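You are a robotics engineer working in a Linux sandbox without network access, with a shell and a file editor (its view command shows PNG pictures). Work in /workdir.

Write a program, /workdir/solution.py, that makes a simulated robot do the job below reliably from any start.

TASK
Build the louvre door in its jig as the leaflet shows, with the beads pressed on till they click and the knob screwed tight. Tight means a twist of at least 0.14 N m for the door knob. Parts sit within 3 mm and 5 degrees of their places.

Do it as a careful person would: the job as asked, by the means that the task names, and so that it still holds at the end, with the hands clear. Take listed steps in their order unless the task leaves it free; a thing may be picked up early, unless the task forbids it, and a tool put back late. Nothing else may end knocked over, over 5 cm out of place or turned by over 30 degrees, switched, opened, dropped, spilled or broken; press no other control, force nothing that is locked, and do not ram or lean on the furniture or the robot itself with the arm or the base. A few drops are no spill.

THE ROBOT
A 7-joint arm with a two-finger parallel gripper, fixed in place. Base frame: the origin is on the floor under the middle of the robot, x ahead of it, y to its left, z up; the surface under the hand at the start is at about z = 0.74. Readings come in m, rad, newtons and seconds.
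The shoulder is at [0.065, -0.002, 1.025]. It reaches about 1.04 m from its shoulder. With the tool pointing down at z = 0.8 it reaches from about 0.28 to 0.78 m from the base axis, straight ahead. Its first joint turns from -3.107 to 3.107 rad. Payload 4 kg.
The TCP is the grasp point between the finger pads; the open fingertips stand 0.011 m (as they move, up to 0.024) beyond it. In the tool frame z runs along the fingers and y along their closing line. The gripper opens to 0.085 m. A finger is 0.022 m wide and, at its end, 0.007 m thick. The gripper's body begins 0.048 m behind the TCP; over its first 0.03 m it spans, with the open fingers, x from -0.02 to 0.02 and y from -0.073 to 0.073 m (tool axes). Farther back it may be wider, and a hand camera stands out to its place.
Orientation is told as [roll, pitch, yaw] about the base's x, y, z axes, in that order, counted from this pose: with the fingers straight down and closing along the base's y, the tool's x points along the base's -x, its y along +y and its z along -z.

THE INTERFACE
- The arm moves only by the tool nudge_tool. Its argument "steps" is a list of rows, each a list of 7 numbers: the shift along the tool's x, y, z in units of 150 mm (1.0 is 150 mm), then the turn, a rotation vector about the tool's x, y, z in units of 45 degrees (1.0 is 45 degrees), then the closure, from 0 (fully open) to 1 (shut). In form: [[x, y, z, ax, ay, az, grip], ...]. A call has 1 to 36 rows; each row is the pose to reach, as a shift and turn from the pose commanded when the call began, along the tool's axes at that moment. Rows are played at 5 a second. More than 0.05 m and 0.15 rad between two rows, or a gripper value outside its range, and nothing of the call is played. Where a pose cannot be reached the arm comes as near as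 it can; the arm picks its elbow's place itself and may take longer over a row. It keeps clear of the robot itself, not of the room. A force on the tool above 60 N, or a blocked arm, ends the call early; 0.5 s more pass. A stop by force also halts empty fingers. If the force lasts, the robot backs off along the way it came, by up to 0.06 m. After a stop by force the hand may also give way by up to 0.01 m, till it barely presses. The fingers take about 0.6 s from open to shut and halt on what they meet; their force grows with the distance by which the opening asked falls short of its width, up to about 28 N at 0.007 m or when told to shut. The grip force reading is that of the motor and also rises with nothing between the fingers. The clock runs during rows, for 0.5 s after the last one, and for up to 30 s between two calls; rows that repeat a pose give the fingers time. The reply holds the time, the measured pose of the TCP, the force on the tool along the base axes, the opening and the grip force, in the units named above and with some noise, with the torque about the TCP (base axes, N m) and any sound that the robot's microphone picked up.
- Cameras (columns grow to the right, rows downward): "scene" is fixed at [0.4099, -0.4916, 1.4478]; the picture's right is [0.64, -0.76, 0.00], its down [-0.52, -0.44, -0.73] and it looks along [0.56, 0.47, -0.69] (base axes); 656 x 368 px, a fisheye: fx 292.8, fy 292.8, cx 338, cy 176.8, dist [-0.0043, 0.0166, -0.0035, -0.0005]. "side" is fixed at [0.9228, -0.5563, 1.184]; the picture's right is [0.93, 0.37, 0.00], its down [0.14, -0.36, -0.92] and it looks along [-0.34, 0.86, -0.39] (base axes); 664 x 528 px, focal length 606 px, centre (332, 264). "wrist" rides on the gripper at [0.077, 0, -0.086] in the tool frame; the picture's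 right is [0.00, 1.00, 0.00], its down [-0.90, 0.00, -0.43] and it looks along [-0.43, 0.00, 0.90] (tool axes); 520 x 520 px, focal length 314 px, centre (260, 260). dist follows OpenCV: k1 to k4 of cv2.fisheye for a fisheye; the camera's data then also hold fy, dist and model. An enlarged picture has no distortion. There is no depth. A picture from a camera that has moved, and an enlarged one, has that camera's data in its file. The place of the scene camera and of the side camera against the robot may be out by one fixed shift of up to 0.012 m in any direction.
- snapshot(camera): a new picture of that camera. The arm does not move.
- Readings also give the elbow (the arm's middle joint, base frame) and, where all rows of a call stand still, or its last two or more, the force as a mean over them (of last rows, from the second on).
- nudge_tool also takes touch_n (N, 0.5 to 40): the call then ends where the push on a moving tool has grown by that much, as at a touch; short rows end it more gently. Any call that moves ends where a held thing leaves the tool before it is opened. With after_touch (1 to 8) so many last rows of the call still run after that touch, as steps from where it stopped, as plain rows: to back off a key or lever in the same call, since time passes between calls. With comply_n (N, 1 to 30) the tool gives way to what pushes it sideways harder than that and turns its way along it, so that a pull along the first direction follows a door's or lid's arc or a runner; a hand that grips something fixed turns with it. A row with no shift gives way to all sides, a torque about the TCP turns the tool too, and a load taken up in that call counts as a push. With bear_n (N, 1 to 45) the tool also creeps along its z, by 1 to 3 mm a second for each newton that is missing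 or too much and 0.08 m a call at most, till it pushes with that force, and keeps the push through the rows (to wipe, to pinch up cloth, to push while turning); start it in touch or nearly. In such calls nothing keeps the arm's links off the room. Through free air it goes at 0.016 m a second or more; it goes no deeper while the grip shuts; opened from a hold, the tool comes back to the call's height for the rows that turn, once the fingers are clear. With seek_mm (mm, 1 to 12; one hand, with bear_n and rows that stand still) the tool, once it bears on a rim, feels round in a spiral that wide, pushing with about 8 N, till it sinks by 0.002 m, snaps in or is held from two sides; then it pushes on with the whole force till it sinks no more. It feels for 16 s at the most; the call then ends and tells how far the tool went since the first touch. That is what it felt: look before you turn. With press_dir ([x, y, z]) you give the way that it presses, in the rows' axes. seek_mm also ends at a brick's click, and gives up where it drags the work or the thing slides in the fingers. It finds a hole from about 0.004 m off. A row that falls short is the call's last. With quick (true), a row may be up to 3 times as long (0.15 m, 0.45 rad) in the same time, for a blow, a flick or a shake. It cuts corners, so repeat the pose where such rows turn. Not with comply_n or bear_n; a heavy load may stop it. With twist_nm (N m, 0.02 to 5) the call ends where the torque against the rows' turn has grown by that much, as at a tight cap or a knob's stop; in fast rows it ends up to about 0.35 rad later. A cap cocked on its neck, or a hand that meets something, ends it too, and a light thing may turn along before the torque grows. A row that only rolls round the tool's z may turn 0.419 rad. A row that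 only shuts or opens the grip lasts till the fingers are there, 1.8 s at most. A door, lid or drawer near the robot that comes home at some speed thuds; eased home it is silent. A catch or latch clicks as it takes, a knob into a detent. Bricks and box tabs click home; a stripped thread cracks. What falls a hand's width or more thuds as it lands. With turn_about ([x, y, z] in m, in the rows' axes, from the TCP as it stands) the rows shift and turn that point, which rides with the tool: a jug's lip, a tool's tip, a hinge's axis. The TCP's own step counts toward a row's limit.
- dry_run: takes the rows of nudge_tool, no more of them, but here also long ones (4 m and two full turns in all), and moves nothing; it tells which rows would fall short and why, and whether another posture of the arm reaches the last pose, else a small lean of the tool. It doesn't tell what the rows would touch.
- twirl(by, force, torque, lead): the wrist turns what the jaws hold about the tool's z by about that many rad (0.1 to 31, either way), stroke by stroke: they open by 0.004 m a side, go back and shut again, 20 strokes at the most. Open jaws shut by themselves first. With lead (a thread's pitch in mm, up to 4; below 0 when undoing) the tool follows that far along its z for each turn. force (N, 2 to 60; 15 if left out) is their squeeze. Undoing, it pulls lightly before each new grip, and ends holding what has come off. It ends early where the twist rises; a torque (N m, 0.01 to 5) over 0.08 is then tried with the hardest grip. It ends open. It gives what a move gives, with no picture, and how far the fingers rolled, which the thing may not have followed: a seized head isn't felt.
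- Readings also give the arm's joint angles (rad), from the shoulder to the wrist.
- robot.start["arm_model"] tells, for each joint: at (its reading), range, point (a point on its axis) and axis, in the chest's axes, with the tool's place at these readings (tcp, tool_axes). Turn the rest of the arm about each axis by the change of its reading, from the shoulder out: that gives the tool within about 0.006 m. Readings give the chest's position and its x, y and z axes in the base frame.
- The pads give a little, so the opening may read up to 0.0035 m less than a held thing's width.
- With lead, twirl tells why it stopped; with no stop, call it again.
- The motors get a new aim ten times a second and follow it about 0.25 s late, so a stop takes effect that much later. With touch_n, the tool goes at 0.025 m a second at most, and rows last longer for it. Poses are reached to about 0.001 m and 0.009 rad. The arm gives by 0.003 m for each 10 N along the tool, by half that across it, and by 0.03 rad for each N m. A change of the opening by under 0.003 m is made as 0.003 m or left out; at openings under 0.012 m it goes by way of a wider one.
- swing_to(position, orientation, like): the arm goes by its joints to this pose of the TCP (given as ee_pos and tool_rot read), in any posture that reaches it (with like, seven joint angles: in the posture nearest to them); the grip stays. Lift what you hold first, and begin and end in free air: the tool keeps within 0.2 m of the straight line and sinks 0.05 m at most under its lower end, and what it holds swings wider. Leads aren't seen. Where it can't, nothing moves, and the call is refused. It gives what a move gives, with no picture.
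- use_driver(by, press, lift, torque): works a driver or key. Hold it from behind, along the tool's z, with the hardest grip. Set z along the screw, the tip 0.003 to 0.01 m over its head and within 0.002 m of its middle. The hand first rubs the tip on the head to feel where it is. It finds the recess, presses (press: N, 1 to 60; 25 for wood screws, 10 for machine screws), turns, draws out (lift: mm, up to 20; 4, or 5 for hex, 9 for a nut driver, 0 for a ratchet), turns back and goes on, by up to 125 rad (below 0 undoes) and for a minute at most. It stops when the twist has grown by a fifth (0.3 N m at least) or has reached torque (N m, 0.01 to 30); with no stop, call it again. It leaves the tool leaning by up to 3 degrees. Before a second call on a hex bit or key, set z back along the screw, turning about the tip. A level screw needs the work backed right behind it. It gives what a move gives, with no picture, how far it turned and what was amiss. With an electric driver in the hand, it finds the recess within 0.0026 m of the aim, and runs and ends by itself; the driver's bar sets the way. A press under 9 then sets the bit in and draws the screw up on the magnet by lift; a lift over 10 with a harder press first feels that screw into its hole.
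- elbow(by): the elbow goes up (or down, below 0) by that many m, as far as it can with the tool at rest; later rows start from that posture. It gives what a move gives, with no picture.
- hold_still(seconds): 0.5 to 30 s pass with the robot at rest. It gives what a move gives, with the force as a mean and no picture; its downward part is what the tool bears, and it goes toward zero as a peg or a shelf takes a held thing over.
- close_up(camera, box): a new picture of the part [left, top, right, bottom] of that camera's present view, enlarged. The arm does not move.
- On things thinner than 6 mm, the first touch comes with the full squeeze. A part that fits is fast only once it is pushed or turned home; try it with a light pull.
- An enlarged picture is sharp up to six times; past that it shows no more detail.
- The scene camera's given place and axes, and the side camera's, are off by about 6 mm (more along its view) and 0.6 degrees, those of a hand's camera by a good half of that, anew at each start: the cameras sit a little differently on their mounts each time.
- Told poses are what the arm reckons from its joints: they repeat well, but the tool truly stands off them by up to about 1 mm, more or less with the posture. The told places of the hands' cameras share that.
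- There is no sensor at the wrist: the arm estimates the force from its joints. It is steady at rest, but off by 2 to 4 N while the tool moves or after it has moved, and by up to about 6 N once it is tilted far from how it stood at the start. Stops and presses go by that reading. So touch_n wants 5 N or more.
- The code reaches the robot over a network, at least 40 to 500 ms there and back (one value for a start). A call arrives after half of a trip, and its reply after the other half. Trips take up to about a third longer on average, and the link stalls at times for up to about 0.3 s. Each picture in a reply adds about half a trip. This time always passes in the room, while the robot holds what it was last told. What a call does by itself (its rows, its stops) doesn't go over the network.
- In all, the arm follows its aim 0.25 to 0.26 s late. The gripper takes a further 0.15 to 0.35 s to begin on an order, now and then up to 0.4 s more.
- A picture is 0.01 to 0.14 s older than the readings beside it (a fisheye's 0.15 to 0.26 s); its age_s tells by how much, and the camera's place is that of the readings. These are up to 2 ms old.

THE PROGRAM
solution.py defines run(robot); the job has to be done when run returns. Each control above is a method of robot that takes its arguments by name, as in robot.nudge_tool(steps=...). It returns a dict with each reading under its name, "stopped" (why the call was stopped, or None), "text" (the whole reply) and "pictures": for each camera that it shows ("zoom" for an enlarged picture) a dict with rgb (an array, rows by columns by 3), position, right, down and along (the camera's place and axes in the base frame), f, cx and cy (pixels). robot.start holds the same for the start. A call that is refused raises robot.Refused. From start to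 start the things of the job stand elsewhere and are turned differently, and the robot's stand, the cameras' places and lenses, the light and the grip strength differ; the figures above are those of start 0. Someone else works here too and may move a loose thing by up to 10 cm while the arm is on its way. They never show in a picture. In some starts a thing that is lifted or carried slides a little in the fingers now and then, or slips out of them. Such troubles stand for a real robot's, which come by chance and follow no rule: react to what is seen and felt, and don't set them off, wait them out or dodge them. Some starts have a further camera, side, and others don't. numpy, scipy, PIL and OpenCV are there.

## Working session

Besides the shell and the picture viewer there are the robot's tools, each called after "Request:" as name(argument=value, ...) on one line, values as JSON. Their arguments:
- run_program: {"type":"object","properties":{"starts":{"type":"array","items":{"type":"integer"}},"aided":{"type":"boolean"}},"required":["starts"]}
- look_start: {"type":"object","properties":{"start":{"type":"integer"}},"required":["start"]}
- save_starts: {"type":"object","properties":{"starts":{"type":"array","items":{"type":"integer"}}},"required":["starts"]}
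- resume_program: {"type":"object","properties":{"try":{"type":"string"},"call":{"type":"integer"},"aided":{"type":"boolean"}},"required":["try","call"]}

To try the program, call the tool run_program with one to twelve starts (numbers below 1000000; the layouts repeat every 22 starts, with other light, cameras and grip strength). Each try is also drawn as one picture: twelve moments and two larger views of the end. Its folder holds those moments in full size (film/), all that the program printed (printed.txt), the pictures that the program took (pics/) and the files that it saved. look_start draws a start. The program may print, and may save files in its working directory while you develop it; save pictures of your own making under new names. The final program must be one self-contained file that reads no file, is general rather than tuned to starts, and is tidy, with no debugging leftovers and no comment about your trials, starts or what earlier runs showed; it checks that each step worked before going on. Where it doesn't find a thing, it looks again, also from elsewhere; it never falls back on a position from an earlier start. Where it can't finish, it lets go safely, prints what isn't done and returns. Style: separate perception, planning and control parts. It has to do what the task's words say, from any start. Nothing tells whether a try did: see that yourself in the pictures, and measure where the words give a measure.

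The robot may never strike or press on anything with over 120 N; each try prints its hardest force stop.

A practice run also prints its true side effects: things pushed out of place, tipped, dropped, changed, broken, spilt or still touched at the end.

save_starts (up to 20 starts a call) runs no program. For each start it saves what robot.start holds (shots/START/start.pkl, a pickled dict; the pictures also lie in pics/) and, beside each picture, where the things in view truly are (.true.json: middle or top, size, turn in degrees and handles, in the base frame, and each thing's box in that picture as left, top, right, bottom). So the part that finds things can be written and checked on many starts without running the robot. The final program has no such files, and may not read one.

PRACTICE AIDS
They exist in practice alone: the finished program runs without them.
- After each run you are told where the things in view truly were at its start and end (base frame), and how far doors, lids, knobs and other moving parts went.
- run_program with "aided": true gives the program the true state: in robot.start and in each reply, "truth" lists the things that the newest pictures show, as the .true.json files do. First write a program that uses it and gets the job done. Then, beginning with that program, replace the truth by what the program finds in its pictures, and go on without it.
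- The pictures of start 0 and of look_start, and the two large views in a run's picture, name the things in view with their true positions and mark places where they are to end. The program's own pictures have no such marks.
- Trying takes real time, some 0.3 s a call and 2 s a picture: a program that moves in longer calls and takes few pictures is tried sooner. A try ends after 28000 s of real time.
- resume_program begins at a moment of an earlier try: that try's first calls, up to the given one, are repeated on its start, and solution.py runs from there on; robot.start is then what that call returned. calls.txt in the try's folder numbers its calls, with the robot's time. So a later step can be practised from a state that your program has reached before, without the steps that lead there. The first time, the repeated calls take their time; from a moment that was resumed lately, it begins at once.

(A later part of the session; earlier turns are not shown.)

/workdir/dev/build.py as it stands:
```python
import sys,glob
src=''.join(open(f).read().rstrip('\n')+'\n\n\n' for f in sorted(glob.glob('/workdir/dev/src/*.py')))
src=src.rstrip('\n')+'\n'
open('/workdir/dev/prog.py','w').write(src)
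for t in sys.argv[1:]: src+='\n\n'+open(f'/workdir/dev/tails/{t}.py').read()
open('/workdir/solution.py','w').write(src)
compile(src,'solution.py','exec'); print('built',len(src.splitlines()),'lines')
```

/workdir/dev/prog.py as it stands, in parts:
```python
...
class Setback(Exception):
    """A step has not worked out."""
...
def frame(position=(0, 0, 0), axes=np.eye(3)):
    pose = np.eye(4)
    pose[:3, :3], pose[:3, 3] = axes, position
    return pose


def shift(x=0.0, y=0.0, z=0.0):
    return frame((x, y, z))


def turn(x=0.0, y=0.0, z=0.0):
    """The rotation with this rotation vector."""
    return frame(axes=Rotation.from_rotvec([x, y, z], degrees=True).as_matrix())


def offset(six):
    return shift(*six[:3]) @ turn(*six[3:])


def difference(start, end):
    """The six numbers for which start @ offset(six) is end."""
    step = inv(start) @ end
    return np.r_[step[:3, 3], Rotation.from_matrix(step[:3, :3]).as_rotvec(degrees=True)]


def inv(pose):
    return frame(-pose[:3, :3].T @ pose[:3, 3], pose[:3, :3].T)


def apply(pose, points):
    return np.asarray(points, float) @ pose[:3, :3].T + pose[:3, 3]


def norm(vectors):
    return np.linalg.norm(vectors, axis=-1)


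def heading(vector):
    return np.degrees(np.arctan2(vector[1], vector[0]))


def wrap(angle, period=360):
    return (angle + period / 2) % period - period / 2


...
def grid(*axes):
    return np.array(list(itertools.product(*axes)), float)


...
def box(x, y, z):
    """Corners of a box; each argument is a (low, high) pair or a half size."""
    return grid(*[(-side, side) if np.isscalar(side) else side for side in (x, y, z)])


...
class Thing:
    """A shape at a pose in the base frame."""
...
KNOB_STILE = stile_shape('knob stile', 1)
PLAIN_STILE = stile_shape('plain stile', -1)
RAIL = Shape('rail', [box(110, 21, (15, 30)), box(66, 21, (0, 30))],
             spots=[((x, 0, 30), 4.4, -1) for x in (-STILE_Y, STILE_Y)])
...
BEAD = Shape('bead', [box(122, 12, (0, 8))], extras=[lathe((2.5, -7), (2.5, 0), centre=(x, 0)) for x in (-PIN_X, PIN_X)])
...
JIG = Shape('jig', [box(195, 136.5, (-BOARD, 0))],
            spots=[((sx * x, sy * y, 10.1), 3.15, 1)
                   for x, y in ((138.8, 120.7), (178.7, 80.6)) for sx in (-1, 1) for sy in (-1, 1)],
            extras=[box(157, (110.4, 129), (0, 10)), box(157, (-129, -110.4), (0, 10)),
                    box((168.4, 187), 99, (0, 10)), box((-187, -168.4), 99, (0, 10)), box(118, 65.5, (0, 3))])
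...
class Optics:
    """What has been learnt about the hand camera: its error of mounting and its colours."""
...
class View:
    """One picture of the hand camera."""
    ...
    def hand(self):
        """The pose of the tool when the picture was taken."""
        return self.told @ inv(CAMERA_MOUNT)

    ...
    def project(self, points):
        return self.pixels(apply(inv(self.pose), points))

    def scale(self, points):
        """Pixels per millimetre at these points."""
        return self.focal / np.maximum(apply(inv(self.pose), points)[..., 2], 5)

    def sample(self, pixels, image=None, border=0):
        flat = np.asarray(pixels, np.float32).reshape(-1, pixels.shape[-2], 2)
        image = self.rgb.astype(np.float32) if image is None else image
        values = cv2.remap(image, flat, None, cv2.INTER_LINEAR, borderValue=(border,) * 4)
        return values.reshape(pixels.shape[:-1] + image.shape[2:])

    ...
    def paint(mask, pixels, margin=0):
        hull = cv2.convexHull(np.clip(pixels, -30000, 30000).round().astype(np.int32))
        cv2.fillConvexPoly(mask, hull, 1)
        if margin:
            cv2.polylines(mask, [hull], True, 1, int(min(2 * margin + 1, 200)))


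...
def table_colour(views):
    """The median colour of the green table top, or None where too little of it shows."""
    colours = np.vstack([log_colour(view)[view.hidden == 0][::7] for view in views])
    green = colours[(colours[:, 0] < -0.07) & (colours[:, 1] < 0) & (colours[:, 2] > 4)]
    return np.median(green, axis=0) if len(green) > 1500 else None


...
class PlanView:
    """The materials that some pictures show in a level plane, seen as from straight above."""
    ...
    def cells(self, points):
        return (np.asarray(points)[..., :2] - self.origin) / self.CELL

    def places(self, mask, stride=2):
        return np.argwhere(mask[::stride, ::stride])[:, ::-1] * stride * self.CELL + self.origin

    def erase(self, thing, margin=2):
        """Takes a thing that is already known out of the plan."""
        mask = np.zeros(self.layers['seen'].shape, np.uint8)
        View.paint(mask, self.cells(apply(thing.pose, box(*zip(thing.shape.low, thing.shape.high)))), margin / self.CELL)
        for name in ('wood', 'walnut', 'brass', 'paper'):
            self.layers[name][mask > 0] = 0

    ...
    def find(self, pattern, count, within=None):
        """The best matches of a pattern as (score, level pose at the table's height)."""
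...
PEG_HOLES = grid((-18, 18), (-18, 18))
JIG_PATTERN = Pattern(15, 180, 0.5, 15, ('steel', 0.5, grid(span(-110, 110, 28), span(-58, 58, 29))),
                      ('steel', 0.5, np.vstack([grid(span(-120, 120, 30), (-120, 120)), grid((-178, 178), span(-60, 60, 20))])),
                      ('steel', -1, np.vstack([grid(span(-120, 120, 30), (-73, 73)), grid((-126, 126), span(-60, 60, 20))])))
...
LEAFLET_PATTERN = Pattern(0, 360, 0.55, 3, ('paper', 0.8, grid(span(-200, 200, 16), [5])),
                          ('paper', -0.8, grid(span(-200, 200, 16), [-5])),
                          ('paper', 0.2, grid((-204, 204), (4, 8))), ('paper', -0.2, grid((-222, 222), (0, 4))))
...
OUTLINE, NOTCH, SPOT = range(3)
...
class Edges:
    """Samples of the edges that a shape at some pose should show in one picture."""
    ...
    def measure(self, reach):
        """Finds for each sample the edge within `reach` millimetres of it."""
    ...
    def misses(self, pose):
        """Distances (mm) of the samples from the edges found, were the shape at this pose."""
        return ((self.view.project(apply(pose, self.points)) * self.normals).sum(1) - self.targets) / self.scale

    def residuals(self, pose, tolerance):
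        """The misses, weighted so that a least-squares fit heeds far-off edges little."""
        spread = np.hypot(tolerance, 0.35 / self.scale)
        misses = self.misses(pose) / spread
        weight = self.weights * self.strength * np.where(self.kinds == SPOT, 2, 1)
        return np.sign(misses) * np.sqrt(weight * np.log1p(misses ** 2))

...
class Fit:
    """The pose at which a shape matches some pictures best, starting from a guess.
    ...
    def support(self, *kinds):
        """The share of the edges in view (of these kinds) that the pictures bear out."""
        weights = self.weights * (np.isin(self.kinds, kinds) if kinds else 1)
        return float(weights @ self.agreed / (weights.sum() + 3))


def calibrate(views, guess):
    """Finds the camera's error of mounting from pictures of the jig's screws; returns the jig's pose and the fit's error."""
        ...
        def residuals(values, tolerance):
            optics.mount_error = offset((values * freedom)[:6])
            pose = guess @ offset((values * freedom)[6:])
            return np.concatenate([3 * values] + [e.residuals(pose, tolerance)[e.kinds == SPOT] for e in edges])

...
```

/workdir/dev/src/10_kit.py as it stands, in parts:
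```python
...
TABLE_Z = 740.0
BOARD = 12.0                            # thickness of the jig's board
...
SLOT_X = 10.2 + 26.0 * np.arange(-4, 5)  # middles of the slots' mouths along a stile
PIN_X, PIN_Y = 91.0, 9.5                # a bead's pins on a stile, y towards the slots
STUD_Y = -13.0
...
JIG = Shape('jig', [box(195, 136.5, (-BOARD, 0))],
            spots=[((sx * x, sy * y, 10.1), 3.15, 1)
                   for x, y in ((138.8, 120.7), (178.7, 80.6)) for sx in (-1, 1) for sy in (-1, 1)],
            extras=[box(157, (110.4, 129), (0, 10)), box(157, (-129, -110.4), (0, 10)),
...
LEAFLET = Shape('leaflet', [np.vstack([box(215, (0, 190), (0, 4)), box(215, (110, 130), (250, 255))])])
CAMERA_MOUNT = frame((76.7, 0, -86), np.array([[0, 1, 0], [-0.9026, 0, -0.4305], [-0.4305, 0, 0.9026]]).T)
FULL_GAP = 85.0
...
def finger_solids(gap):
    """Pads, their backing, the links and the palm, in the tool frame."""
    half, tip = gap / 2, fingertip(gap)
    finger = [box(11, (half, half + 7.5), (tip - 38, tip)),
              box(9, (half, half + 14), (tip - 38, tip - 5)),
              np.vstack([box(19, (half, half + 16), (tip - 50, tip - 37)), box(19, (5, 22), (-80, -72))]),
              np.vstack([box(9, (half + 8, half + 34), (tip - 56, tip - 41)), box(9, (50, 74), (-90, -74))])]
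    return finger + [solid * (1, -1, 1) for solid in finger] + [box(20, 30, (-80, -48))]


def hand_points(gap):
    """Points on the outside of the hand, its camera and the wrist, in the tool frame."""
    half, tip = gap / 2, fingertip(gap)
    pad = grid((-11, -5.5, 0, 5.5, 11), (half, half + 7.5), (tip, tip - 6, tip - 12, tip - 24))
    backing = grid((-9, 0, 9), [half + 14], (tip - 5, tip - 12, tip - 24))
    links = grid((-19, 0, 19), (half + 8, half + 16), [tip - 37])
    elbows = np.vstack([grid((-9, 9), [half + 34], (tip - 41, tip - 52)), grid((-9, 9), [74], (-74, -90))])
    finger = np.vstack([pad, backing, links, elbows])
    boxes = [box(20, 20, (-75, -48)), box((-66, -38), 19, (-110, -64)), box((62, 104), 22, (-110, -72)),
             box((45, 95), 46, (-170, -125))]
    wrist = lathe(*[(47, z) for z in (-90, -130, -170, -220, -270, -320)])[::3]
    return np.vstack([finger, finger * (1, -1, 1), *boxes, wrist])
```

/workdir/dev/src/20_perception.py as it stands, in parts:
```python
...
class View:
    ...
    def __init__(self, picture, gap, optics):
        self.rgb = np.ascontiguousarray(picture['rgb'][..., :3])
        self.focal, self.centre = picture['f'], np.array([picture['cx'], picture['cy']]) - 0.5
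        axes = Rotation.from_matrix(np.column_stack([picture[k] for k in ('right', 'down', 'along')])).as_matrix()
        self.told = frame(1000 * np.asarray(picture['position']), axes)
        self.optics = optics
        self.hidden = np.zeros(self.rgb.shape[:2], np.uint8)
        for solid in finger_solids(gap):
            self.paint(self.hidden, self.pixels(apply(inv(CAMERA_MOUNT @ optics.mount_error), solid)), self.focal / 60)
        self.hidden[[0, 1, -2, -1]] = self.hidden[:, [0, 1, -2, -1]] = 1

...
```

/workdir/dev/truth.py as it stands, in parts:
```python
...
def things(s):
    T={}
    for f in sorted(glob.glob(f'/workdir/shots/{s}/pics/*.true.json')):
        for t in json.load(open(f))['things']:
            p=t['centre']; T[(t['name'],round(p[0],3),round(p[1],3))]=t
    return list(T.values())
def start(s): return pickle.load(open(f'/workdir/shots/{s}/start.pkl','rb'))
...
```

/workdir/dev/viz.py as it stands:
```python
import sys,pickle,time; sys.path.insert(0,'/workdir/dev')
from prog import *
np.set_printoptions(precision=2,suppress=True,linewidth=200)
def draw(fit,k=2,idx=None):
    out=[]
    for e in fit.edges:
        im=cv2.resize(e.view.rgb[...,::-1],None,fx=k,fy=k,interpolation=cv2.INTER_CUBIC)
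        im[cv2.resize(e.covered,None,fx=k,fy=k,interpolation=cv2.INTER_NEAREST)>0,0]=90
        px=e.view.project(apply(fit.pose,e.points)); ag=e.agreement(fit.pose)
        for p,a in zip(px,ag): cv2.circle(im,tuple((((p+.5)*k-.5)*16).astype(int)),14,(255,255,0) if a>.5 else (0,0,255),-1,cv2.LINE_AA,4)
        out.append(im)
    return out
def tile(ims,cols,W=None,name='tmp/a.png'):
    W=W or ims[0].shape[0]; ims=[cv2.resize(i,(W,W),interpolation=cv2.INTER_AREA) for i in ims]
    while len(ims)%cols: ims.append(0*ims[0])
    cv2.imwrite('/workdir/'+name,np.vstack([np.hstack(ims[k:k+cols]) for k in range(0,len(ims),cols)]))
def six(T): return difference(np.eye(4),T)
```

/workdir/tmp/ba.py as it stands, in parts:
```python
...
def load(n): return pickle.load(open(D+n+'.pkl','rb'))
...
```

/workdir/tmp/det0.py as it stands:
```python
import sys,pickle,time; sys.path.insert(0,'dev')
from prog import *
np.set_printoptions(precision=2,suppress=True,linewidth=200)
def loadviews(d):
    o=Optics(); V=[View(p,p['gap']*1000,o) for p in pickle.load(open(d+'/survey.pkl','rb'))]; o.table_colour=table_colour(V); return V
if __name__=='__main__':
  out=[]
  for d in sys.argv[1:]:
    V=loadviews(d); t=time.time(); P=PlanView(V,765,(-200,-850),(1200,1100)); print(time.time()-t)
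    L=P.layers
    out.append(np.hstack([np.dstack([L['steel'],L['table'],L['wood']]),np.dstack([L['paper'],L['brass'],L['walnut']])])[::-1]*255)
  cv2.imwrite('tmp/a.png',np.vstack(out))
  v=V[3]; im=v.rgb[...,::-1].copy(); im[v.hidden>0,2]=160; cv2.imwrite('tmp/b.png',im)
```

View /workdir/tmp/a.png

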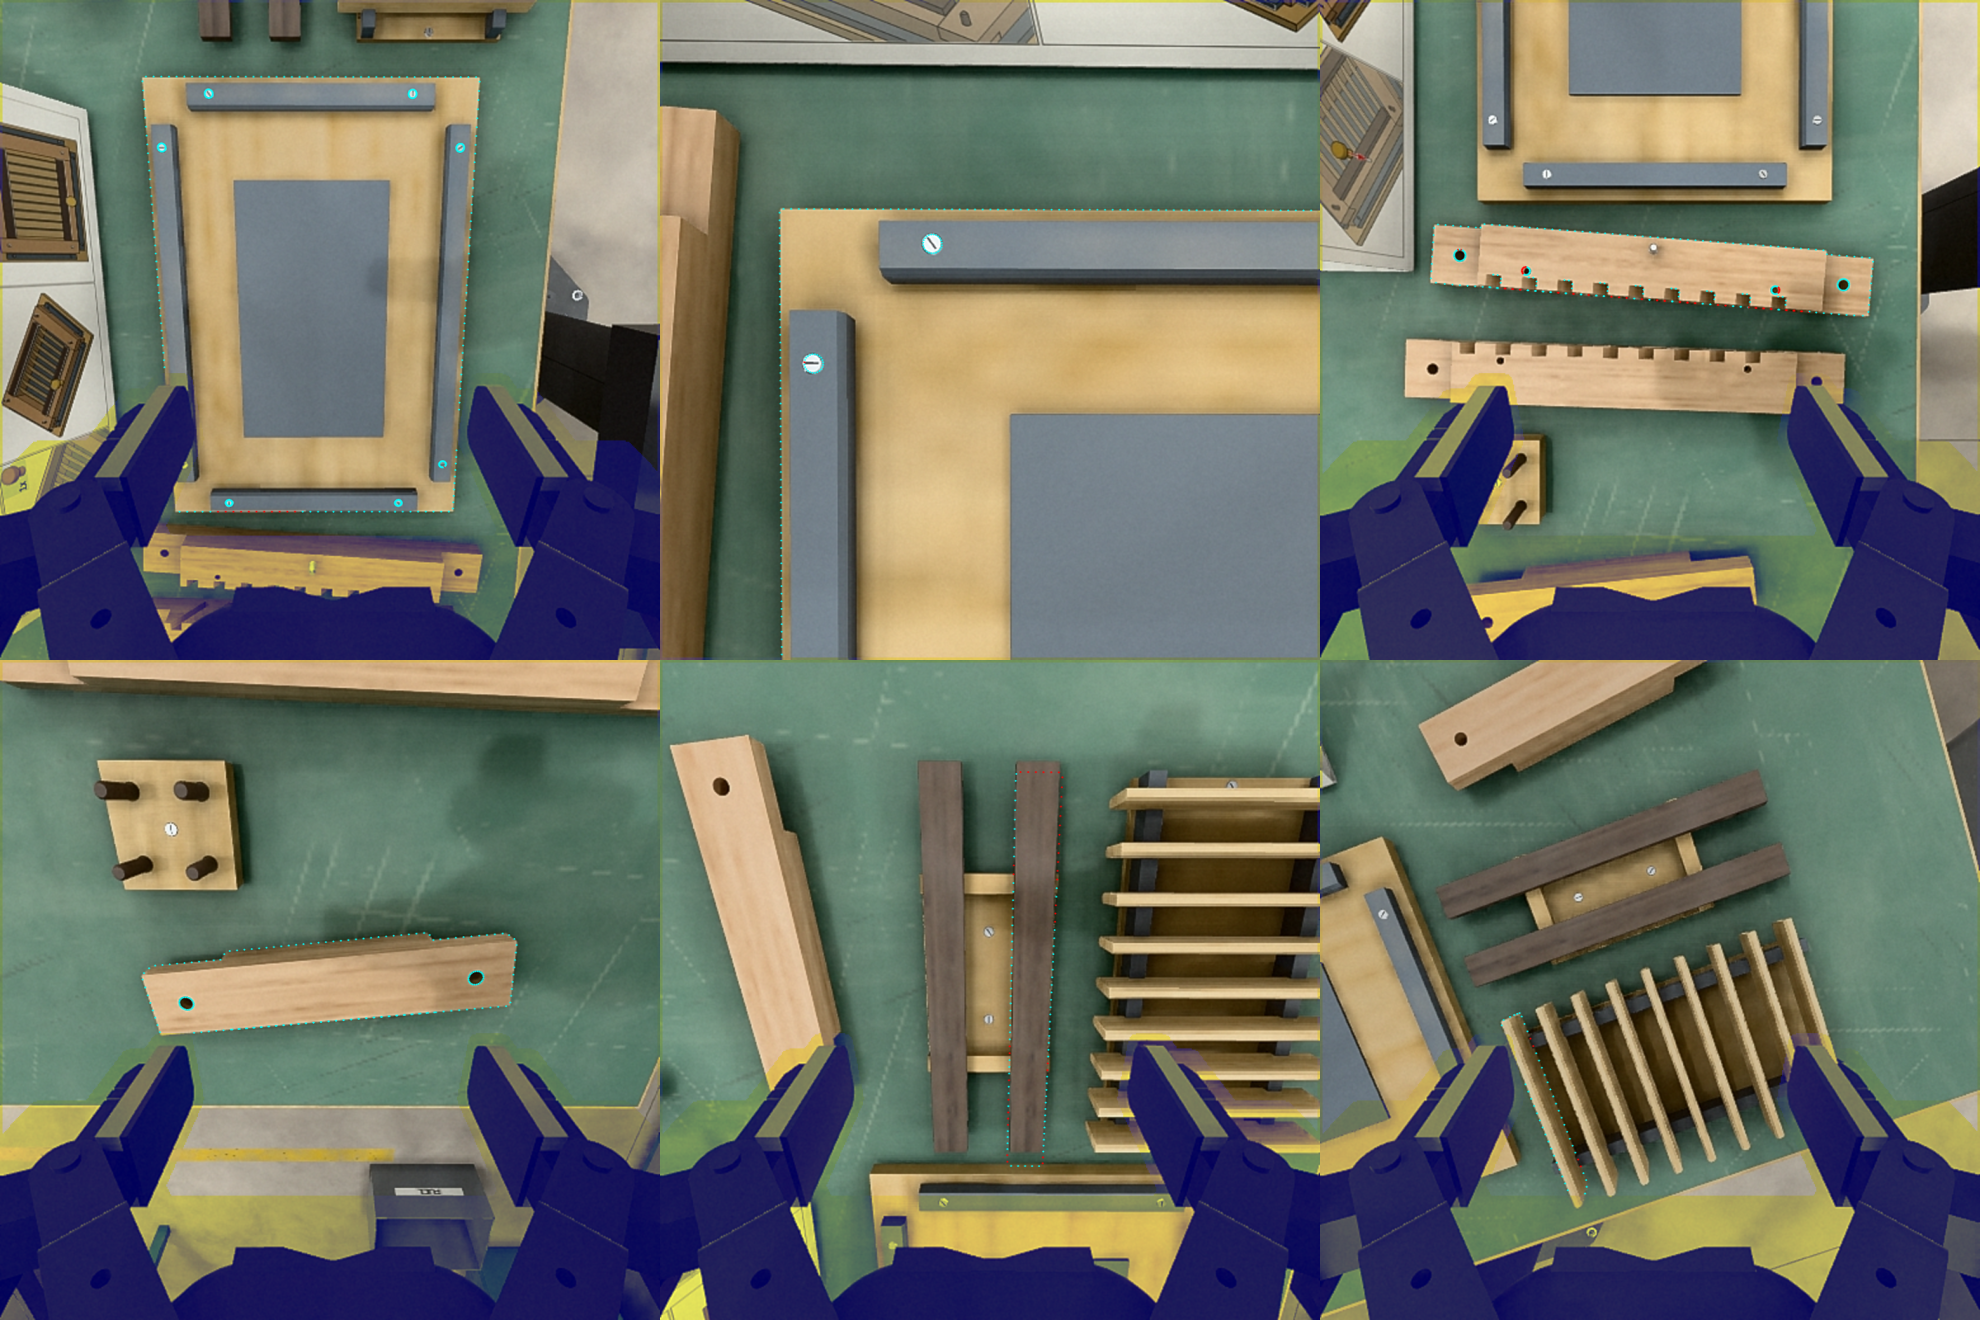

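```bash
cd /workdir && cat > tmp/fit1.py <<'E'
import sys; sys.path.insert(0,'dev')
from viz import *
o=Optics()
def V(n,d='runs/005_start1'): p=pickle.load(open(f'{d}/{n}.pkl','rb')); return View(p,p['gap']*1000,o)
o.table_colour=table_colour([V('j0'),V('bead1')])
vs=[V(f'j{k}_{i}') for k in range(8) for i in range(4)]
J,err=calibrate(vs,shift(487,-148,752)@turn(z=-89))
E=[Edges(v,JIG,J,v.hidden).measure(1.0) for v in vs]
P0=[e.points.copy() for e in E]; C=np.array([s[0] for s in JIG.spots]); m0=o.mount_error.copy(); F=[v.focal for v in vs]
def res(x,usef):
    o.mount_error=m0@offset(x[:6]); T=J@offset(x[6:12]); out=[x[8:9]*.3]
    for e,p,f in zip(E,P0,F):
        e.view.focal=f*(1+usef*x[17]/1000)
        k=norm(p[:,None]-C).argmin(1); c=C[k]; long=abs(c[:,1])>100
        d=np.where(long[:,None],x[12:14],x[14:16])*np.sign(c[:,:2]); e.points=p+np.c_[d,0*k]+(p-c)/3.15*x[16]
        out.append(e.residuals(T,0.3)[e.kinds==SPOT])
    return np.r_[np.concatenate(out),x[17]*.001]
for usef in (1,0):
    r=least_squares(res,np.zeros(18),args=(usef,),method='lm'); res(r.x,usef); print(six(o.mount_error),six(J@offset(r.x[6:12])),r.x[12:],r.cost)
    print([ (np.round(np.linalg.lstsq(e.normals[e.kinds==SPOT],e.misses(J@offset(r.x[6:12]))[e.kinds==SPOT],rcond=None)[0],2).tolist()) for e in E if (e.kinds==SPOT).sum()>10])
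# stile structure
def structure(shape,guess,names,free=(5,5,.5,.02,.02,3)):
    vs=[V(n) for n in names]; f=Fit(vs,shape,guess,free); print(shape.name,six(f.pose),f.support())
    E=[Edges(v,shape,f.pose,v.hidden).measure(1.5) for v in vs]
    for c,r,_ in shape.spots:
        def rs(x):
            out=[]
            for e in E:
                m=(e.kinds==SPOT)&(norm(e.points-c)<r+1); p=e.points.copy(); e.points=p+x[:3]+(p-c)/r*x[3]; out.append(e.residuals(f.pose,.3)[m]); e.points=p
            return np.concatenate(out)
        x=least_squares(rs,np.zeros(4)).x; print('  spot',np.array(c)+x[:3],r+x[3])
    G={}
    for e in E:
        for p,k,m,s in zip(e.points,e.kinds,e.misses(f.pose),e.strength):
            if s<.5 or k==SPOT: continue
            key=(k,)+tuple(round(float(abs(a)),1) if min(abs(abs(a)-b) for b in (0,8,12,14,15,21,22,30,66,110,122,126,168,73.5,3,1.5,28.5))<1e-3 else -1 for a in p)
            G.setdefault(key,[]).append(-m)
    for k,v in sorted(G.items()):
        if len(v)>12: print('  ',k,len(v),np.percentile(v,[25,50,75]))
    return f
N=[f's{k}_{i}' for k in range(8,13) for i in range(3)]
structure(KNOB_STILE,shift(487.7,97,740)@turn(z=-4.4),N)
structure(PLAIN_STILE,shift(508,178,740)@turn(z=-2),N)
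structure(RAIL,shift(521.3,348.7,740)@turn(z=5.7),['rail','rail2'])
f=structure(BEAD,shift(505,-496,765)@turn(z=90),['bead1','bead2','slat'],(5,5,2,.02,.02,3))
f2=structure(BEAD,shift(558,-496,765)@turn(z=90),['bead1','bead2','slat'],(5,5,2,.02,.02,3))
tile(draw(f)+draw(f2),3,660)
E
python3 tmp/fit1.py
```

```text
[-0.73  2.73 -2.75 -0.07  0.19 -0.08] [ 484.91 -151.33  752.27    0.07   -0.05  -90.06] [ 0.51  0.49  0.89  0.34 -0.11  0.35] 316.00915193902455
[[-0.05, 0.19], [-0.03, 0.18], [-0.06, 0.15], [0.03, -0.33], [0.24, -0.19], [0.1, -0.19], [0.26, -0.04], [-0.44, 0.18], [-0.08, 0.06], [-0.42, 0.03], [-0.07, 0.13], [0.11, 0.22], [-0.03, 0.1], [-0.16, 0.03], [-0.03, -0.02], [0.01, -0.06], [-0.46, 0.3], [0.0, -0.04], [-0.16, 0.13], [0.02, 0.01], [-0.22, 0.13], [0.28, 0.25], [-0.08, -0.08], [-0.05, -0.11], [0.01, -0.13], [0.21, 0.02], [-0.02, 0.0], [0.1, 0.18], [0.08, 0.04]]
[-0.73  2.76 -2.83 -0.06  0.19 -0.08] [ 484.92 -151.34  752.3     0.07   -0.05  -90.06] [ 0.58  0.56  0.99  0.38 -0.11  0.  ] 316.03882584275766
[[-0.05, 0.18], [-0.03, 0.18], [-0.06, 0.16], [0.03, -0.33], [0.24, -0.19], [0.1, -0.18], [0.26, -0.04], [-0.44, 0.19], [-0.08, 0.06], [-0.42, 0.04], [-0.07, 0.13], [0.11, 0.22], [-0.03, 0.11], [-0.16, 0.02], [-0.03, -0.02], [0.01, -0.06], [-0.46, 0.3], [-0.0, -0.04], [-0.16, 0.13], [0.02, 0.0], [-0.22, 0.14], [0.27, 0.25], [-0.08, -0.08], [-0.05, -0.11], [0.01, -0.13], [0.21, 0.02], [-0.02, 0.0], [0.1, 0.18], [0.08, 0.04]]
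knob stile [487.59  97.49 739.43   0.04  -0.09  -4.45] 0.8406249071353522
  spot [-148.47   -0.05   14.99] 4.225784976599629
  spot [148.22   0.    15.05] 4.221622980742169
  spot [-90.93   9.57  30.12] 2.750236617781065
  spot [90.77  9.55 30.16] 2.741773393466439
   (np.int64(0), -1, 22.0, 0.0) 1851 [-0.89  0.07  0.14]
   (np.int64(0), -1, 22.0, 15.0) 125 [0.13 0.19 0.33]
   (np.int64(0), -1, 22.0, 30.0) 795 [0.18 0.28 0.38]
   (np.int64(0), 126.0, -1, 30.0) 20 [0.92 1.   1.08]
   (np.int64(0), 168.0, -1, 15.0) 165 [1.41 1.47 1.58]
   (np.int64(0), 168.0, 22.0, -1) 42 [-0.63 -0.17  0.93]
   (np.int64(1), -1, -1, 30.0) 360 [-0.52 -0.05  0.36]
   (np.int64(1), -1, 14.0, 30.0) 430 [-0.19 -0.13 -0.01]
plain stile [508.64 178.31 739.64  -0.17  -0.08  -2.01] 0.8650886922459594
  spot [-148.51    0.14   14.87] 4.213443686340144
  spot [148.14   0.01  14.86] 4.247242016256655
  spot [-90.93  -9.61  30.07] 2.744255484049525
  spot [90.67 -9.62 30.03] 2.722733448343594
   (np.int64(0), -1, 22.0, 0.0) 1953 [0.01 0.22 0.29]
   (np.int64(0), -1, 22.0, 15.0) 134 [-0.11  0.14  0.24]
   (np.int64(0), -1, 22.0, 30.0) 806 [0.06 0.13 0.32]
   (np.int64(0), 126.0, -1, 30.0) 21 [0.34 0.73 0.84]
   (np.int64(0), 168.0, -1, 15.0) 151 [1.28 1.39 1.56]
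   (np.int64(0), 168.0, 22.0, -1) 38 [-0.08  0.3   1.24]
   (np.int64(1), -1, -1, 30.0) 368 [-0.33  0.11  0.5 ]
   (np.int64(1), -1, 14.0, 30.0) 447 [-0.3  -0.16  0.  ]
rail [521.76 348.8  740.63  -0.01   0.     5.73] 0.9307733613736581
  spot [-89.44   0.14  29.15] 4.080382430337752
  spot [88.28 -0.01 29.74] 4.122109412466028
   (np.int64(0), -1, 21.0, 0.0) 26 [0.1  0.18 0.25]
   (np.int64(0), -1, 21.0, 15.0) 18 [0.27 0.33 0.38]
   (np.int64(0), -1, 21.0, 30.0) 216 [-0.05  0.03  0.28]
   (np.int64(0), 110.0, -1, 30.0) 32 [0.26 0.44 0.87]
bead [ 504.75 -497.65  757.98    0.     -0.     90.01] 0.7114880204535925
   (np.int64(0), -1, 12.0, 0.0) 143 [-0.49 -0.05  0.03]
   (np.int64(0), -1, 12.0, 8.0) 101 [-0.87 -0.4  -0.08]
   (np.int64(0), 122.0, -1, 8.0) 18 [0.4  0.75 1.52]
bead [ 558.42 -497.75  759.69    0.     -0.     90.11] 0.5042390464918353
   (np.int64(0), -1, 12.0, 0.0) 142 [-0.79 -0.16  0.03]
   (np.int64(0), -1, 12.0, 8.0) 94 [-2.02 -1.42 -0.53]
   (np.int64(0), 122.0, -1, 8.0) 17 [-0.08  0.86  1.1 ]
```

```bash
cd /workdir && cat > dev/src/24_scene.py <<'E'
# ---- finding the things on the table -------------------------------------------------

def table_outline(views):
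    """The corners of the table top."""
    plan = PlanView(views, TABLE_Z, (-500, -1300), (1400, 1300))
    green = cv2.morphologyEx((plan.layers['table'] > 0.7).astype(np.uint8), cv2.MORPH_OPEN, np.ones((5, 5)))
    count, labels, stats, _ = cv2.connectedComponentsWithStats(cv2.dilate(green, np.ones((9, 9))))
    if count < 2:
        raise Setback('the table is not in view')
    top = plan.places((labels == 1 + stats[1:, cv2.CC_STAT_AREA].argmax()) & (green > 0))
    return cv2.boxPoints(cv2.minAreaRect(top.astype(np.float32))).astype(float)


def search(views, pattern, count, table, known=(), near=None, radius=330):
    """Level poses at which these pictures show the pattern on the table, leaving out what is known."""
    low, high = table.min(0) - 40, table.max(0) + 40
    if near is not None:
        low, high = near[:2] - radius, near[:2] + radius
    plan = PlanView(views, TABLE_Z + pattern.height, low, high)
    within = np.zeros(plan.layers['seen'].shape, np.uint8)
    View.paint(within, plan.cells(table + 0.06 * (table.mean(0) - table)))
    for thing in known:
        plan.erase(thing)
    return [pose for _, pose in plan.find(pattern, count, within > 0)]
E
cat > dev/src/30_planning.py <<'E'
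# ======================================================================================
# Planning
# ======================================================================================

SHOULDER = np.array([60.0, 0.0, 1025.0])
UPPER_ARM, FOREARM, HAND = 420.8, 314.3, 309.5
DOWNWARD = turn(x=180)                  # the tool pointing down, its camera towards +x


def polar(pose):
    """A pose as azimuth, radius and height about the shoulder, the tool's lean (two numbers) and its twist."""
    away = pose[:3, 3] - SHOULDER
    axes = turn(z=-heading(away)) @ frame(axes=pose[:3, :3])
    hinge = np.cross((0, 0, -1), axes[:3, 2])
    lean = hinge / max(norm(hinge), 1e-9) * np.degrees(np.arctan2(norm(hinge), -axes[2, 2]))
    return np.array([heading(away), norm(away[:2]), pose[2, 3], *lean[:2], heading((turn(*-lean) @ axes)[:2, 0])])


def from_polar(values):
    azimuth, radius, height, lean_x, lean_y, twist = values
    return (shift(*SHOULDER[:2]) @ turn(z=azimuth) @ shift(radius, 0, height)
            @ turn(lean_x, lean_y) @ turn(z=twist) @ DOWNWARD)


def reachable(pose, slack=6.0):
    """Whether the arm gets there with its elbow up and no joint at its end."""
    wrist = pose[:3, 3] - HAND * pose[:3, 2] - SHOULDER
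    distance = norm(wrist)
    if not 270 < distance < UPPER_ARM + FOREARM - slack or norm(wrist[:2]) < 190:
        return False
    bend = np.arccos((FOREARM ** 2 + distance ** 2 - UPPER_ARM ** 2) / (2 * FOREARM * distance))
    forearm = turn(z=heading(wrist)) @ turn(y=np.degrees(bend - np.arcsin(wrist[2] / distance)))
    return forearm[:3, 0] @ pose[:3, 2] > np.cos(np.radians(108)) and abs(polar(pose)[5]) < 150


def steps_between(start, end, length, angle):
    step = difference(start, end)
    return max(norm(step[:3]) / length, norm(step[3:]) / angle)


def straight(start, end, length, angle=5.0):
    """Poses along the straight way, without its start."""
    count = max(1, int(np.ceil(steps_between(start, end, length, angle))))
    return [start @ offset(difference(start, end) * k / count) for k in range(1, count + 1)]


def sweep(stations, length=42.0, angle=6.5):
    """Poses along the way through these polar stations, starting and ending gently."""
    fine = [a + (b - a) * t for a, b in zip(stations, stations[1:]) for t in np.arange(10) / 10] + [stations[-1]]
    poses = [from_polar(values) for values in fine]
    way = np.cumsum([0] + [steps_between(a, b, length, angle) + 1e-6 for a, b in zip(poses, poses[1:])])
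    count = int(np.ceil(way[-1])) + 2
    pace = np.minimum(np.minimum(np.arange(1, count + 1), np.arange(count, 0, -1)) / 3 + 1 / 6, 1)
    marks = np.cumsum(pace) / pace.sum() * way[-1]
    return [from_polar([np.interp(mark, way, column) for column in np.array(fine).T]) for mark in marks]


class World:
    """What is known to stand on the table."""

    def __init__(self):
        self.things = []
        self.table = None

    def all(self, *shapes):
        return [thing for thing in self.things if thing.shape in shapes]

    def add(self, shape, pose):
        self.things.append(Thing(shape, pose))
        return self.things[-1]

    def clearance(self, points, ignore=()):
        """How far these points keep from the table and the things on it (50 at the most)."""
        least = min(50.0, points[:, 2].min() - TABLE_Z)
        for thing in self.things:
            if thing not in ignore:
                local = apply(inv(thing.pose), points)
                local = local[((local > thing.shape.low - least) & (local < thing.shape.high + least)).all(1)]
                if len(local):
                    least = min(least, thing.shape.distance(local).min())
        return least

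    def route(self, start, twist, goal, body, ignore=()):
        """The lowest clear way for these points of the tool frame; `twist` is the last joint's angle."""
        first, last = polar(start), polar(goal)
        first[5] = twist + wrap(first[5] - twist)
        needed = min([14.0] + [self.clearance(apply(pose, body), ignore) - 1.5 for pose in (start, goal)])
        ways = [[first, last]]
        for rise, radius in itertools.product((0, 25, 60, 120, 200, 300), (1000, 620, 520, 420, 330)):
            top = max(first[2], last[2]) + rise
            ways.append([first] + [np.r_[end[0], min(end[1], radius), top, end[3:]] for end in (first, last)] + [last])
        for stations in ways:
            poses = sweep(stations)
            if all((abs(first[5]) > 145 or reachable(pose, 1)) and self.clearance(apply(pose, body), ignore) >= needed
                   for pose in sweep(stations, 20, 4)):
                return poses
        raise Setback('no clear way')

    def viewpoint(self, target, distance, yaw, gap, lean=0.0, slant=10.0):
        """A clear tool pose from which the camera sees the target, `slant` degrees off the tool's axis."""
        azimuth = heading(target - SHOULDER)
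        for more, farther, aside in itertools.product((0, 8, 16, 24, 32, 42, 52), (0, 50), (0, 180, 90, -90)):
            axes = turn(z=azimuth) @ turn(y=-lean - more) @ turn(z=yaw + aside - azimuth) @ DOWNWARD
            ray = (distance + farther) * np.array([-np.sin(np.radians(slant)), 0, np.cos(np.radians(slant))])
            pose = shift(*target) @ axes @ shift(*-(ray + CAMERA_MOUNT[:3, 3]))
            if reachable(pose, 12) and self.clearance(apply(pose, hand_points(gap))) > 18:
                return pose
        raise Setback('no place to look from')
E
cat > dev/src/40_control.py <<'E'
# ======================================================================================
# Control
# ======================================================================================

class Arm:
    """Moves the tool to poses in the base frame, and keeps track of the pose last commanded."""

    def __init__(self, robot):
        self.robot, self.reply = robot, robot.start
        self.aim = self.pose
        self.closure = 1 - min(self.gap / FULL_GAP, 1)
        self.optics = Optics()

    @property
    def pose(self):
        axes = Rotation.from_euler('xyz', self.reply['tool_rot']).as_matrix() @ np.diag([-1, 1, -1])
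        return frame(1000 * np.asarray(self.reply['ee_pos']), axes)

    @property
    def gap(self):
        return 1000 * self.reply['finger_gap']

    @property
    def force(self):
        return np.asarray(self.reply.get('mean force', self.reply['force']), float)

    @property
    def twist(self):
        return np.degrees(self.reply['joint angles'][6])

    def rows(self, poses):
        return [[*map(float, difference(self.aim, pose) / (150, 150, 150, 45, 45, 45)), float(self.closure)]
                for pose in poses]

    def play(self, poses, rest=1, **options):
        """Goes through the poses; False where the robot has stopped before the last of them."""
        poses = list(poses) + [poses[-1]] * rest
        while poses:
            count = 1
            while count < min(36, len(poses)) and norm(difference(self.aim, poses[count])[3:]) < 130:
                count += 1
            self.reply = self.robot.nudge_tool(steps=self.rows(poses[:count]), **options)
            if self.reply['stopped'] or 'out of reach' in self.reply['text']:
                self.aim = self.pose
                return False
            self.aim, poses = poses[count - 1], poses[count:]
        return True

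    def line(self, goal, step=20.0, rest=1, **options):
        return self.play(straight(self.aim, goal, step), rest, **options)

    def touch(self, goal, force=6.0, step=3.0):
        """Goes slowly towards the goal; True where it has met something on the way."""
        return not self.play(straight(self.aim, goal, step, 1.5), touch_n=force)

    def set_gap(self, gap):
        self.closure = float(np.clip(1 - gap / FULL_GAP, 0, 1))
        self.play([self.aim], rest=2)

    def look(self):
        return View(self.robot.snapshot(camera='wrist')['pictures']['wrist'], self.gap, self.optics)

    def close_up(self, view, points, margin=12.0):
        """An enlarged picture of these points; `view` is a whole picture from the present pose."""
        points = np.atleast_2d(points)
        pixels, size = view.project(points), view.rgb.shape[0]
        half = np.clip(np.ptp(pixels, axis=0).max() / 2 + margin * view.scale(points).max(), size / 12, size / 2)
        middle = np.clip((pixels.min(0) + pixels.max(0)) / 2, half, size - half)
        corner, side = np.floor(middle - half).astype(int), int(2 * half)
        reply = self.robot.close_up(camera='wrist', box=[int(v) for v in (*corner, *(corner + side))])
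        return View(reply['pictures']['zoom'], self.gap, self.optics)
E
python3 - <<'E'
import re
p='/workdir/dev/src/10_kit.py'; s=open(p).read()
s=s.replace("((138.8, 120.7), (178.7, 80.6))","((138.4, 120.4), (178.4, 80.4))").replace("10.1), 3.15, 1)","10.1), 3.0, 1)")
s=s.replace("PIN_X, PIN_Y = 91.0, 9.5 ","PIN_X, PIN_Y = 90.0, 9.5 ").replace("4.4, -1","4.25, -1").replace("2.9, -1","2.75, -1")
s=s.replace("""              np.vstack([box(19, (half, half + 16), (tip - 50, tip - 37)), box(19, (5, 22), (-80, -72))]),
              np.vstack([box(9, (half + 8, half + 34), (tip - 56, tip - 41)), box(9, (50, 74), (-90, -74))])]
    return finger + [solid * (1, -1, 1) for solid in finger] + [box(20, 30, (-80, -48))]""",
"""              np.vstack([box(17, (half + 1, half + 14), (tip - 50, tip - 39)), box(17, (7, 20), (-82, -74))]),
              np.vstack([box(7, (half + 8, half + 33), (tip - 56, tip - 43)), box(7, (50, 72), (-90, -76))])]
    return finger + [solid * (1, -1, 1) for solid in finger] + [box(14, 25, (-80, -57))]""")
open(p,'w').write(s)
E
cat > dev/tails/log.py <<'E'
import pickle, time
np.set_printoptions(precision=2, suppress=True, linewidth=170)
LOG = []
_init = View.__init__
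def _view_init(self, picture, gap, optics):
    _init(self, picture, gap, optics)
    self.index = len(LOG)
    LOG.append(dict({k: v for k, v in picture.items() if k != 'rgb'}, gap=gap / 1000, png=cv2.imencode('.png', self.rgb)[1]))
View.__init__ = _view_init
def six(T): return difference(np.eye(4), T)
def dump(extra=None): pickle.dump((LOG, extra), open('log.pkl', 'wb'))
E
cat > dev/tails/cal0.py <<'E'
def run(robot):
    a=Arm(robot); w=World(); V=[]
    def go(T):
        if not a.play(w.route(a.aim,a.twist,T,hand_points(a.gap)),rest=2): print('short',a.reply['text'].splitlines()[-1])
    az0=polar(a.aim)[0]
    for ring,(r,z,t) in enumerate(((410,1150,-10),(600,1130,-33))):
        for az in (-60,-30,0,30,60,90)[::1-2*ring]:
            go(from_polar([az,r,z,0,t,0])); V.append(a.look())
    a.optics.table_colour=table_colour(V); w.table=table_outline(V)
    J=search(V,JIG_PATTERN,1,w.table)[0]@shift(z=BOARD)
    if J[:3,1]@(J[:3,3]-SHOULDER)<0: J=J@turn(z=180)
    w.add(JIG,J); w.add(LEAFLET,search(V,LEAFLET_PATTERN,1,w.table)[0]); print(six(J),six(w.things[1].pose))
    yaw=heading(J[:3,1]); groups=[]
    S=np.array([s[0] for s in JIG.spots])
    for tgt,D,dy,lean,sl in (((0,0,10),400,0,0,8),((0,0,10),330,90,0,20),((0,0,10),330,-90,0,20),((0,0,10),330,0,25,10),((158,-100,10),150,0,0,10),((-158,-100,10),150,0,0,10),((-158,100,10),160,90,0,10),((158,100,10),160,-90,0,10),((158,100,10),170,0,25,25),((-158,-100,10),170,-120,0,25)):
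        go(w.viewpoint(apply(J,tgt),D,yaw+dy,a.gap,lean,sl)); v=a.look(); g=[v.index]
        for sx,sy in grid((-1,1),(-1,1)):
            P=apply(J,S[(S[:,0]*sx>0)&(S[:,1]*sy>0)])
            if (v.sample(v.project(P)[None],v.hidden,1)==0).any(): g.append(a.close_up(v,P,20).index)
        groups.append(g)
    Z=[]
    for x,y in ((0,0),(-100,50),(100,-50)):
        go(J@shift(x,y,60)@turn(z=90)@DOWNWARD); a.set_gap(0); a.line(J@shift(x,y,35)@turn(z=90)@DOWNWARD); a.touch(J@shift(x,y,15)@turn(z=90)@DOWNWARD); v=a.look()
        print('touch',a.pose[:3,3],v.hand[:3,3]); a.line(a.aim@shift(z=-40))
    dump(dict(J=J,groups=groups))
E
python3 dev/build.py && cat > tmp/det1.py <<'E'
import sys; sys.path.insert(0,'dev'); sys.path.insert(0,'tmp')
from viz import *
from det0 import loadviews
for d in sys.argv[1:]:
    V=loadviews(d); tb=table_outline(V); print(tb.ravel())
    for n,c in (('JIG',1),('LEAFLET',1),('STILE',3),('RAIL',3),('BEAD',3),('RACK',2),('BLOCK',2),('KNOB',2)):
        t=time.time(); pat=globals()[n+'_PATTERN']; plan=PlanView(V,TABLE_Z+pat.height,tb.min(0)-40,tb.max(0)+40); w=np.zeros(plan.layers['seen'].shape,np.uint8); View.paint(w,plan.cells(tb+0.06*(tb.mean(0)-tb)))
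        print(n,[(round(float(s),2),six(p)[[0,1,5]].round(1).tolist()) for s,p in plan.find(pat,c,w>0)],round(time.time()-t,1))
o=Optics(); ims=[]
for n in (85,60,44,30,12,0):
    p=pickle.load(open(f'runs/006_start1/gw{n}.pkl','rb')); v=View(p,p['gap']*1000,o); im=v.rgb[...,::-1].copy(); im[v.hidden>0,2]=140; ims.append(im)
tile(ims,3)
E
python3 tmp/det1.py runs/008_start0 runs/008_start1
```

```text
built 790 lines
[ -59.55  594.41  801.83 -278.09 1276.23  190.27  414.85 1062.76]
JIG [(1.0, [522.5, 305.9, 134.7])] 0.9
LEAFLET [(1.0, [712.5, 472.9, -45.8])] 1.4
STILE [(0.87, [311.5, 552.9, 42.5]), (0.86, [355.5, 492.9, 45.6]), (0.73, [460.5, 241.9, 134.9])] 1.4
RAIL [(0.99, [163.5, 699.9, 52.3]), (0.95, [984.5, 159.9, 10.5]), (0.73, [272.5, 516.9, 41.9])] 1.1
BEAD [(0.95, [775.5, 74.9, 134.5]), (0.94, [812.5, 112.9, 134.5])] 0.8
RACK [(1.57, [694.5, -8.1, 45.2])] 1.4
BLOCK [(0.94, [318.5, 682.9, 44.4]), (0.81, [773.5, 115.9, 44.4])] 0.7
KNOB [(0.78, [656.5, 464.9, -7.5])] 0.7
[ 280.  464.  280. -764.  944. -764.  944.  464.]
JIG [(0.98, [490.0, -152.0, 90.3])] 0.5
LEAFLET [(0.97, [675.0, -111.0, -90.4])] 1.1
STILE [(0.82, [493.0, 98.0, 176.1]), (0.83, [514.0, 181.0, 178.0]), (0.65, [403.0, -152.0, 91.2])] 1.2
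RAIL [(0.99, [666.0, -520.0, 96.1]), (0.99, [522.0, 351.0, 5.7]), (0.67, [437.0, 103.0, 176.0])] 0.8
BEAD [(0.9, [560.0, -497.0, 89.7]), (0.91, [506.0, -498.0, 89.7])] 0.4
RACK [(1.78, [390.0, -498.0, 0.0])] 1.0
BLOCK [(0.81, [605.0, 264.0, 0.0]), (0.78, [532.0, -502.0, 0.0])] 0.5
KNOB [(0.79, [787.0, -414.0, -22.5])] 0.4
```

View /workdir/tmp/a.png

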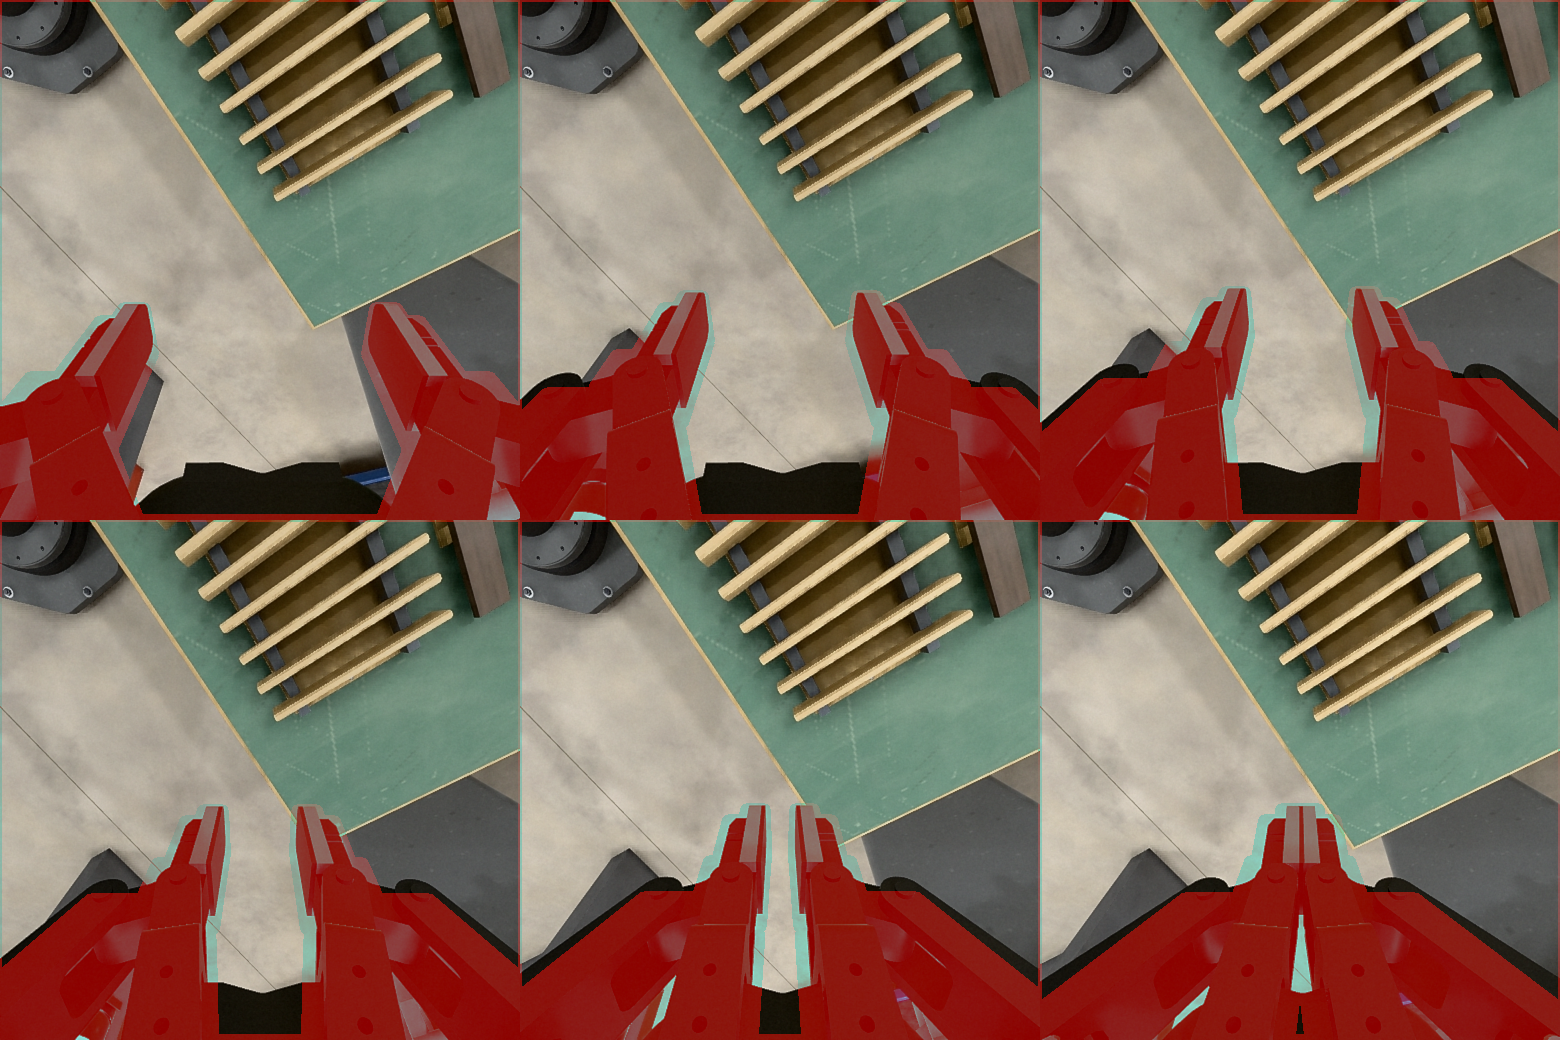

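```bash
cd /workdir && python3 - <<'E'
p='/workdir/dev/src/10_kit.py'; s=open(p).read()
a=s.index("    finger = [box(11, (half, half + 7.5)"); b=s.index("def hand_points")
s=s[:a]+"""    finger = [box(12, (half, half + 8.5), (tip - 38, tip + 1)),
              box(10, (half + 2, half + 15), (tip - 38, tip - 4)),
              np.vstack([box(18, (half + 1.5, half + 15), (tip - 50, tip - 38)), box(18, (8, 21), (-82, -74))]),
              np.vstack([box(10, (half + 8, half + 35), (tip - 56, tip - 40)), box(10, (50, 75), (-90, -73))])]
    return finger + [solid * (1, -1, 1) for solid in finger] + [box(20, 28, (-80, -50.5))]


"""+s[b:]
open(p,'w').write(s)
p='/workdir/dev/src/20_perception.py'; s=open(p).read()
s=s.replace("self.pixels(apply(inv(CAMERA_MOUNT @ optics.mount_error), solid)), self.focal / 60)","self.pixels(apply(inv(CAMERA_MOUNT @ optics.mount_error), solid)))")
open(p,'w').write(s)
E
python3 dev/build.py log cal0
```

```text
built 830 lines
```

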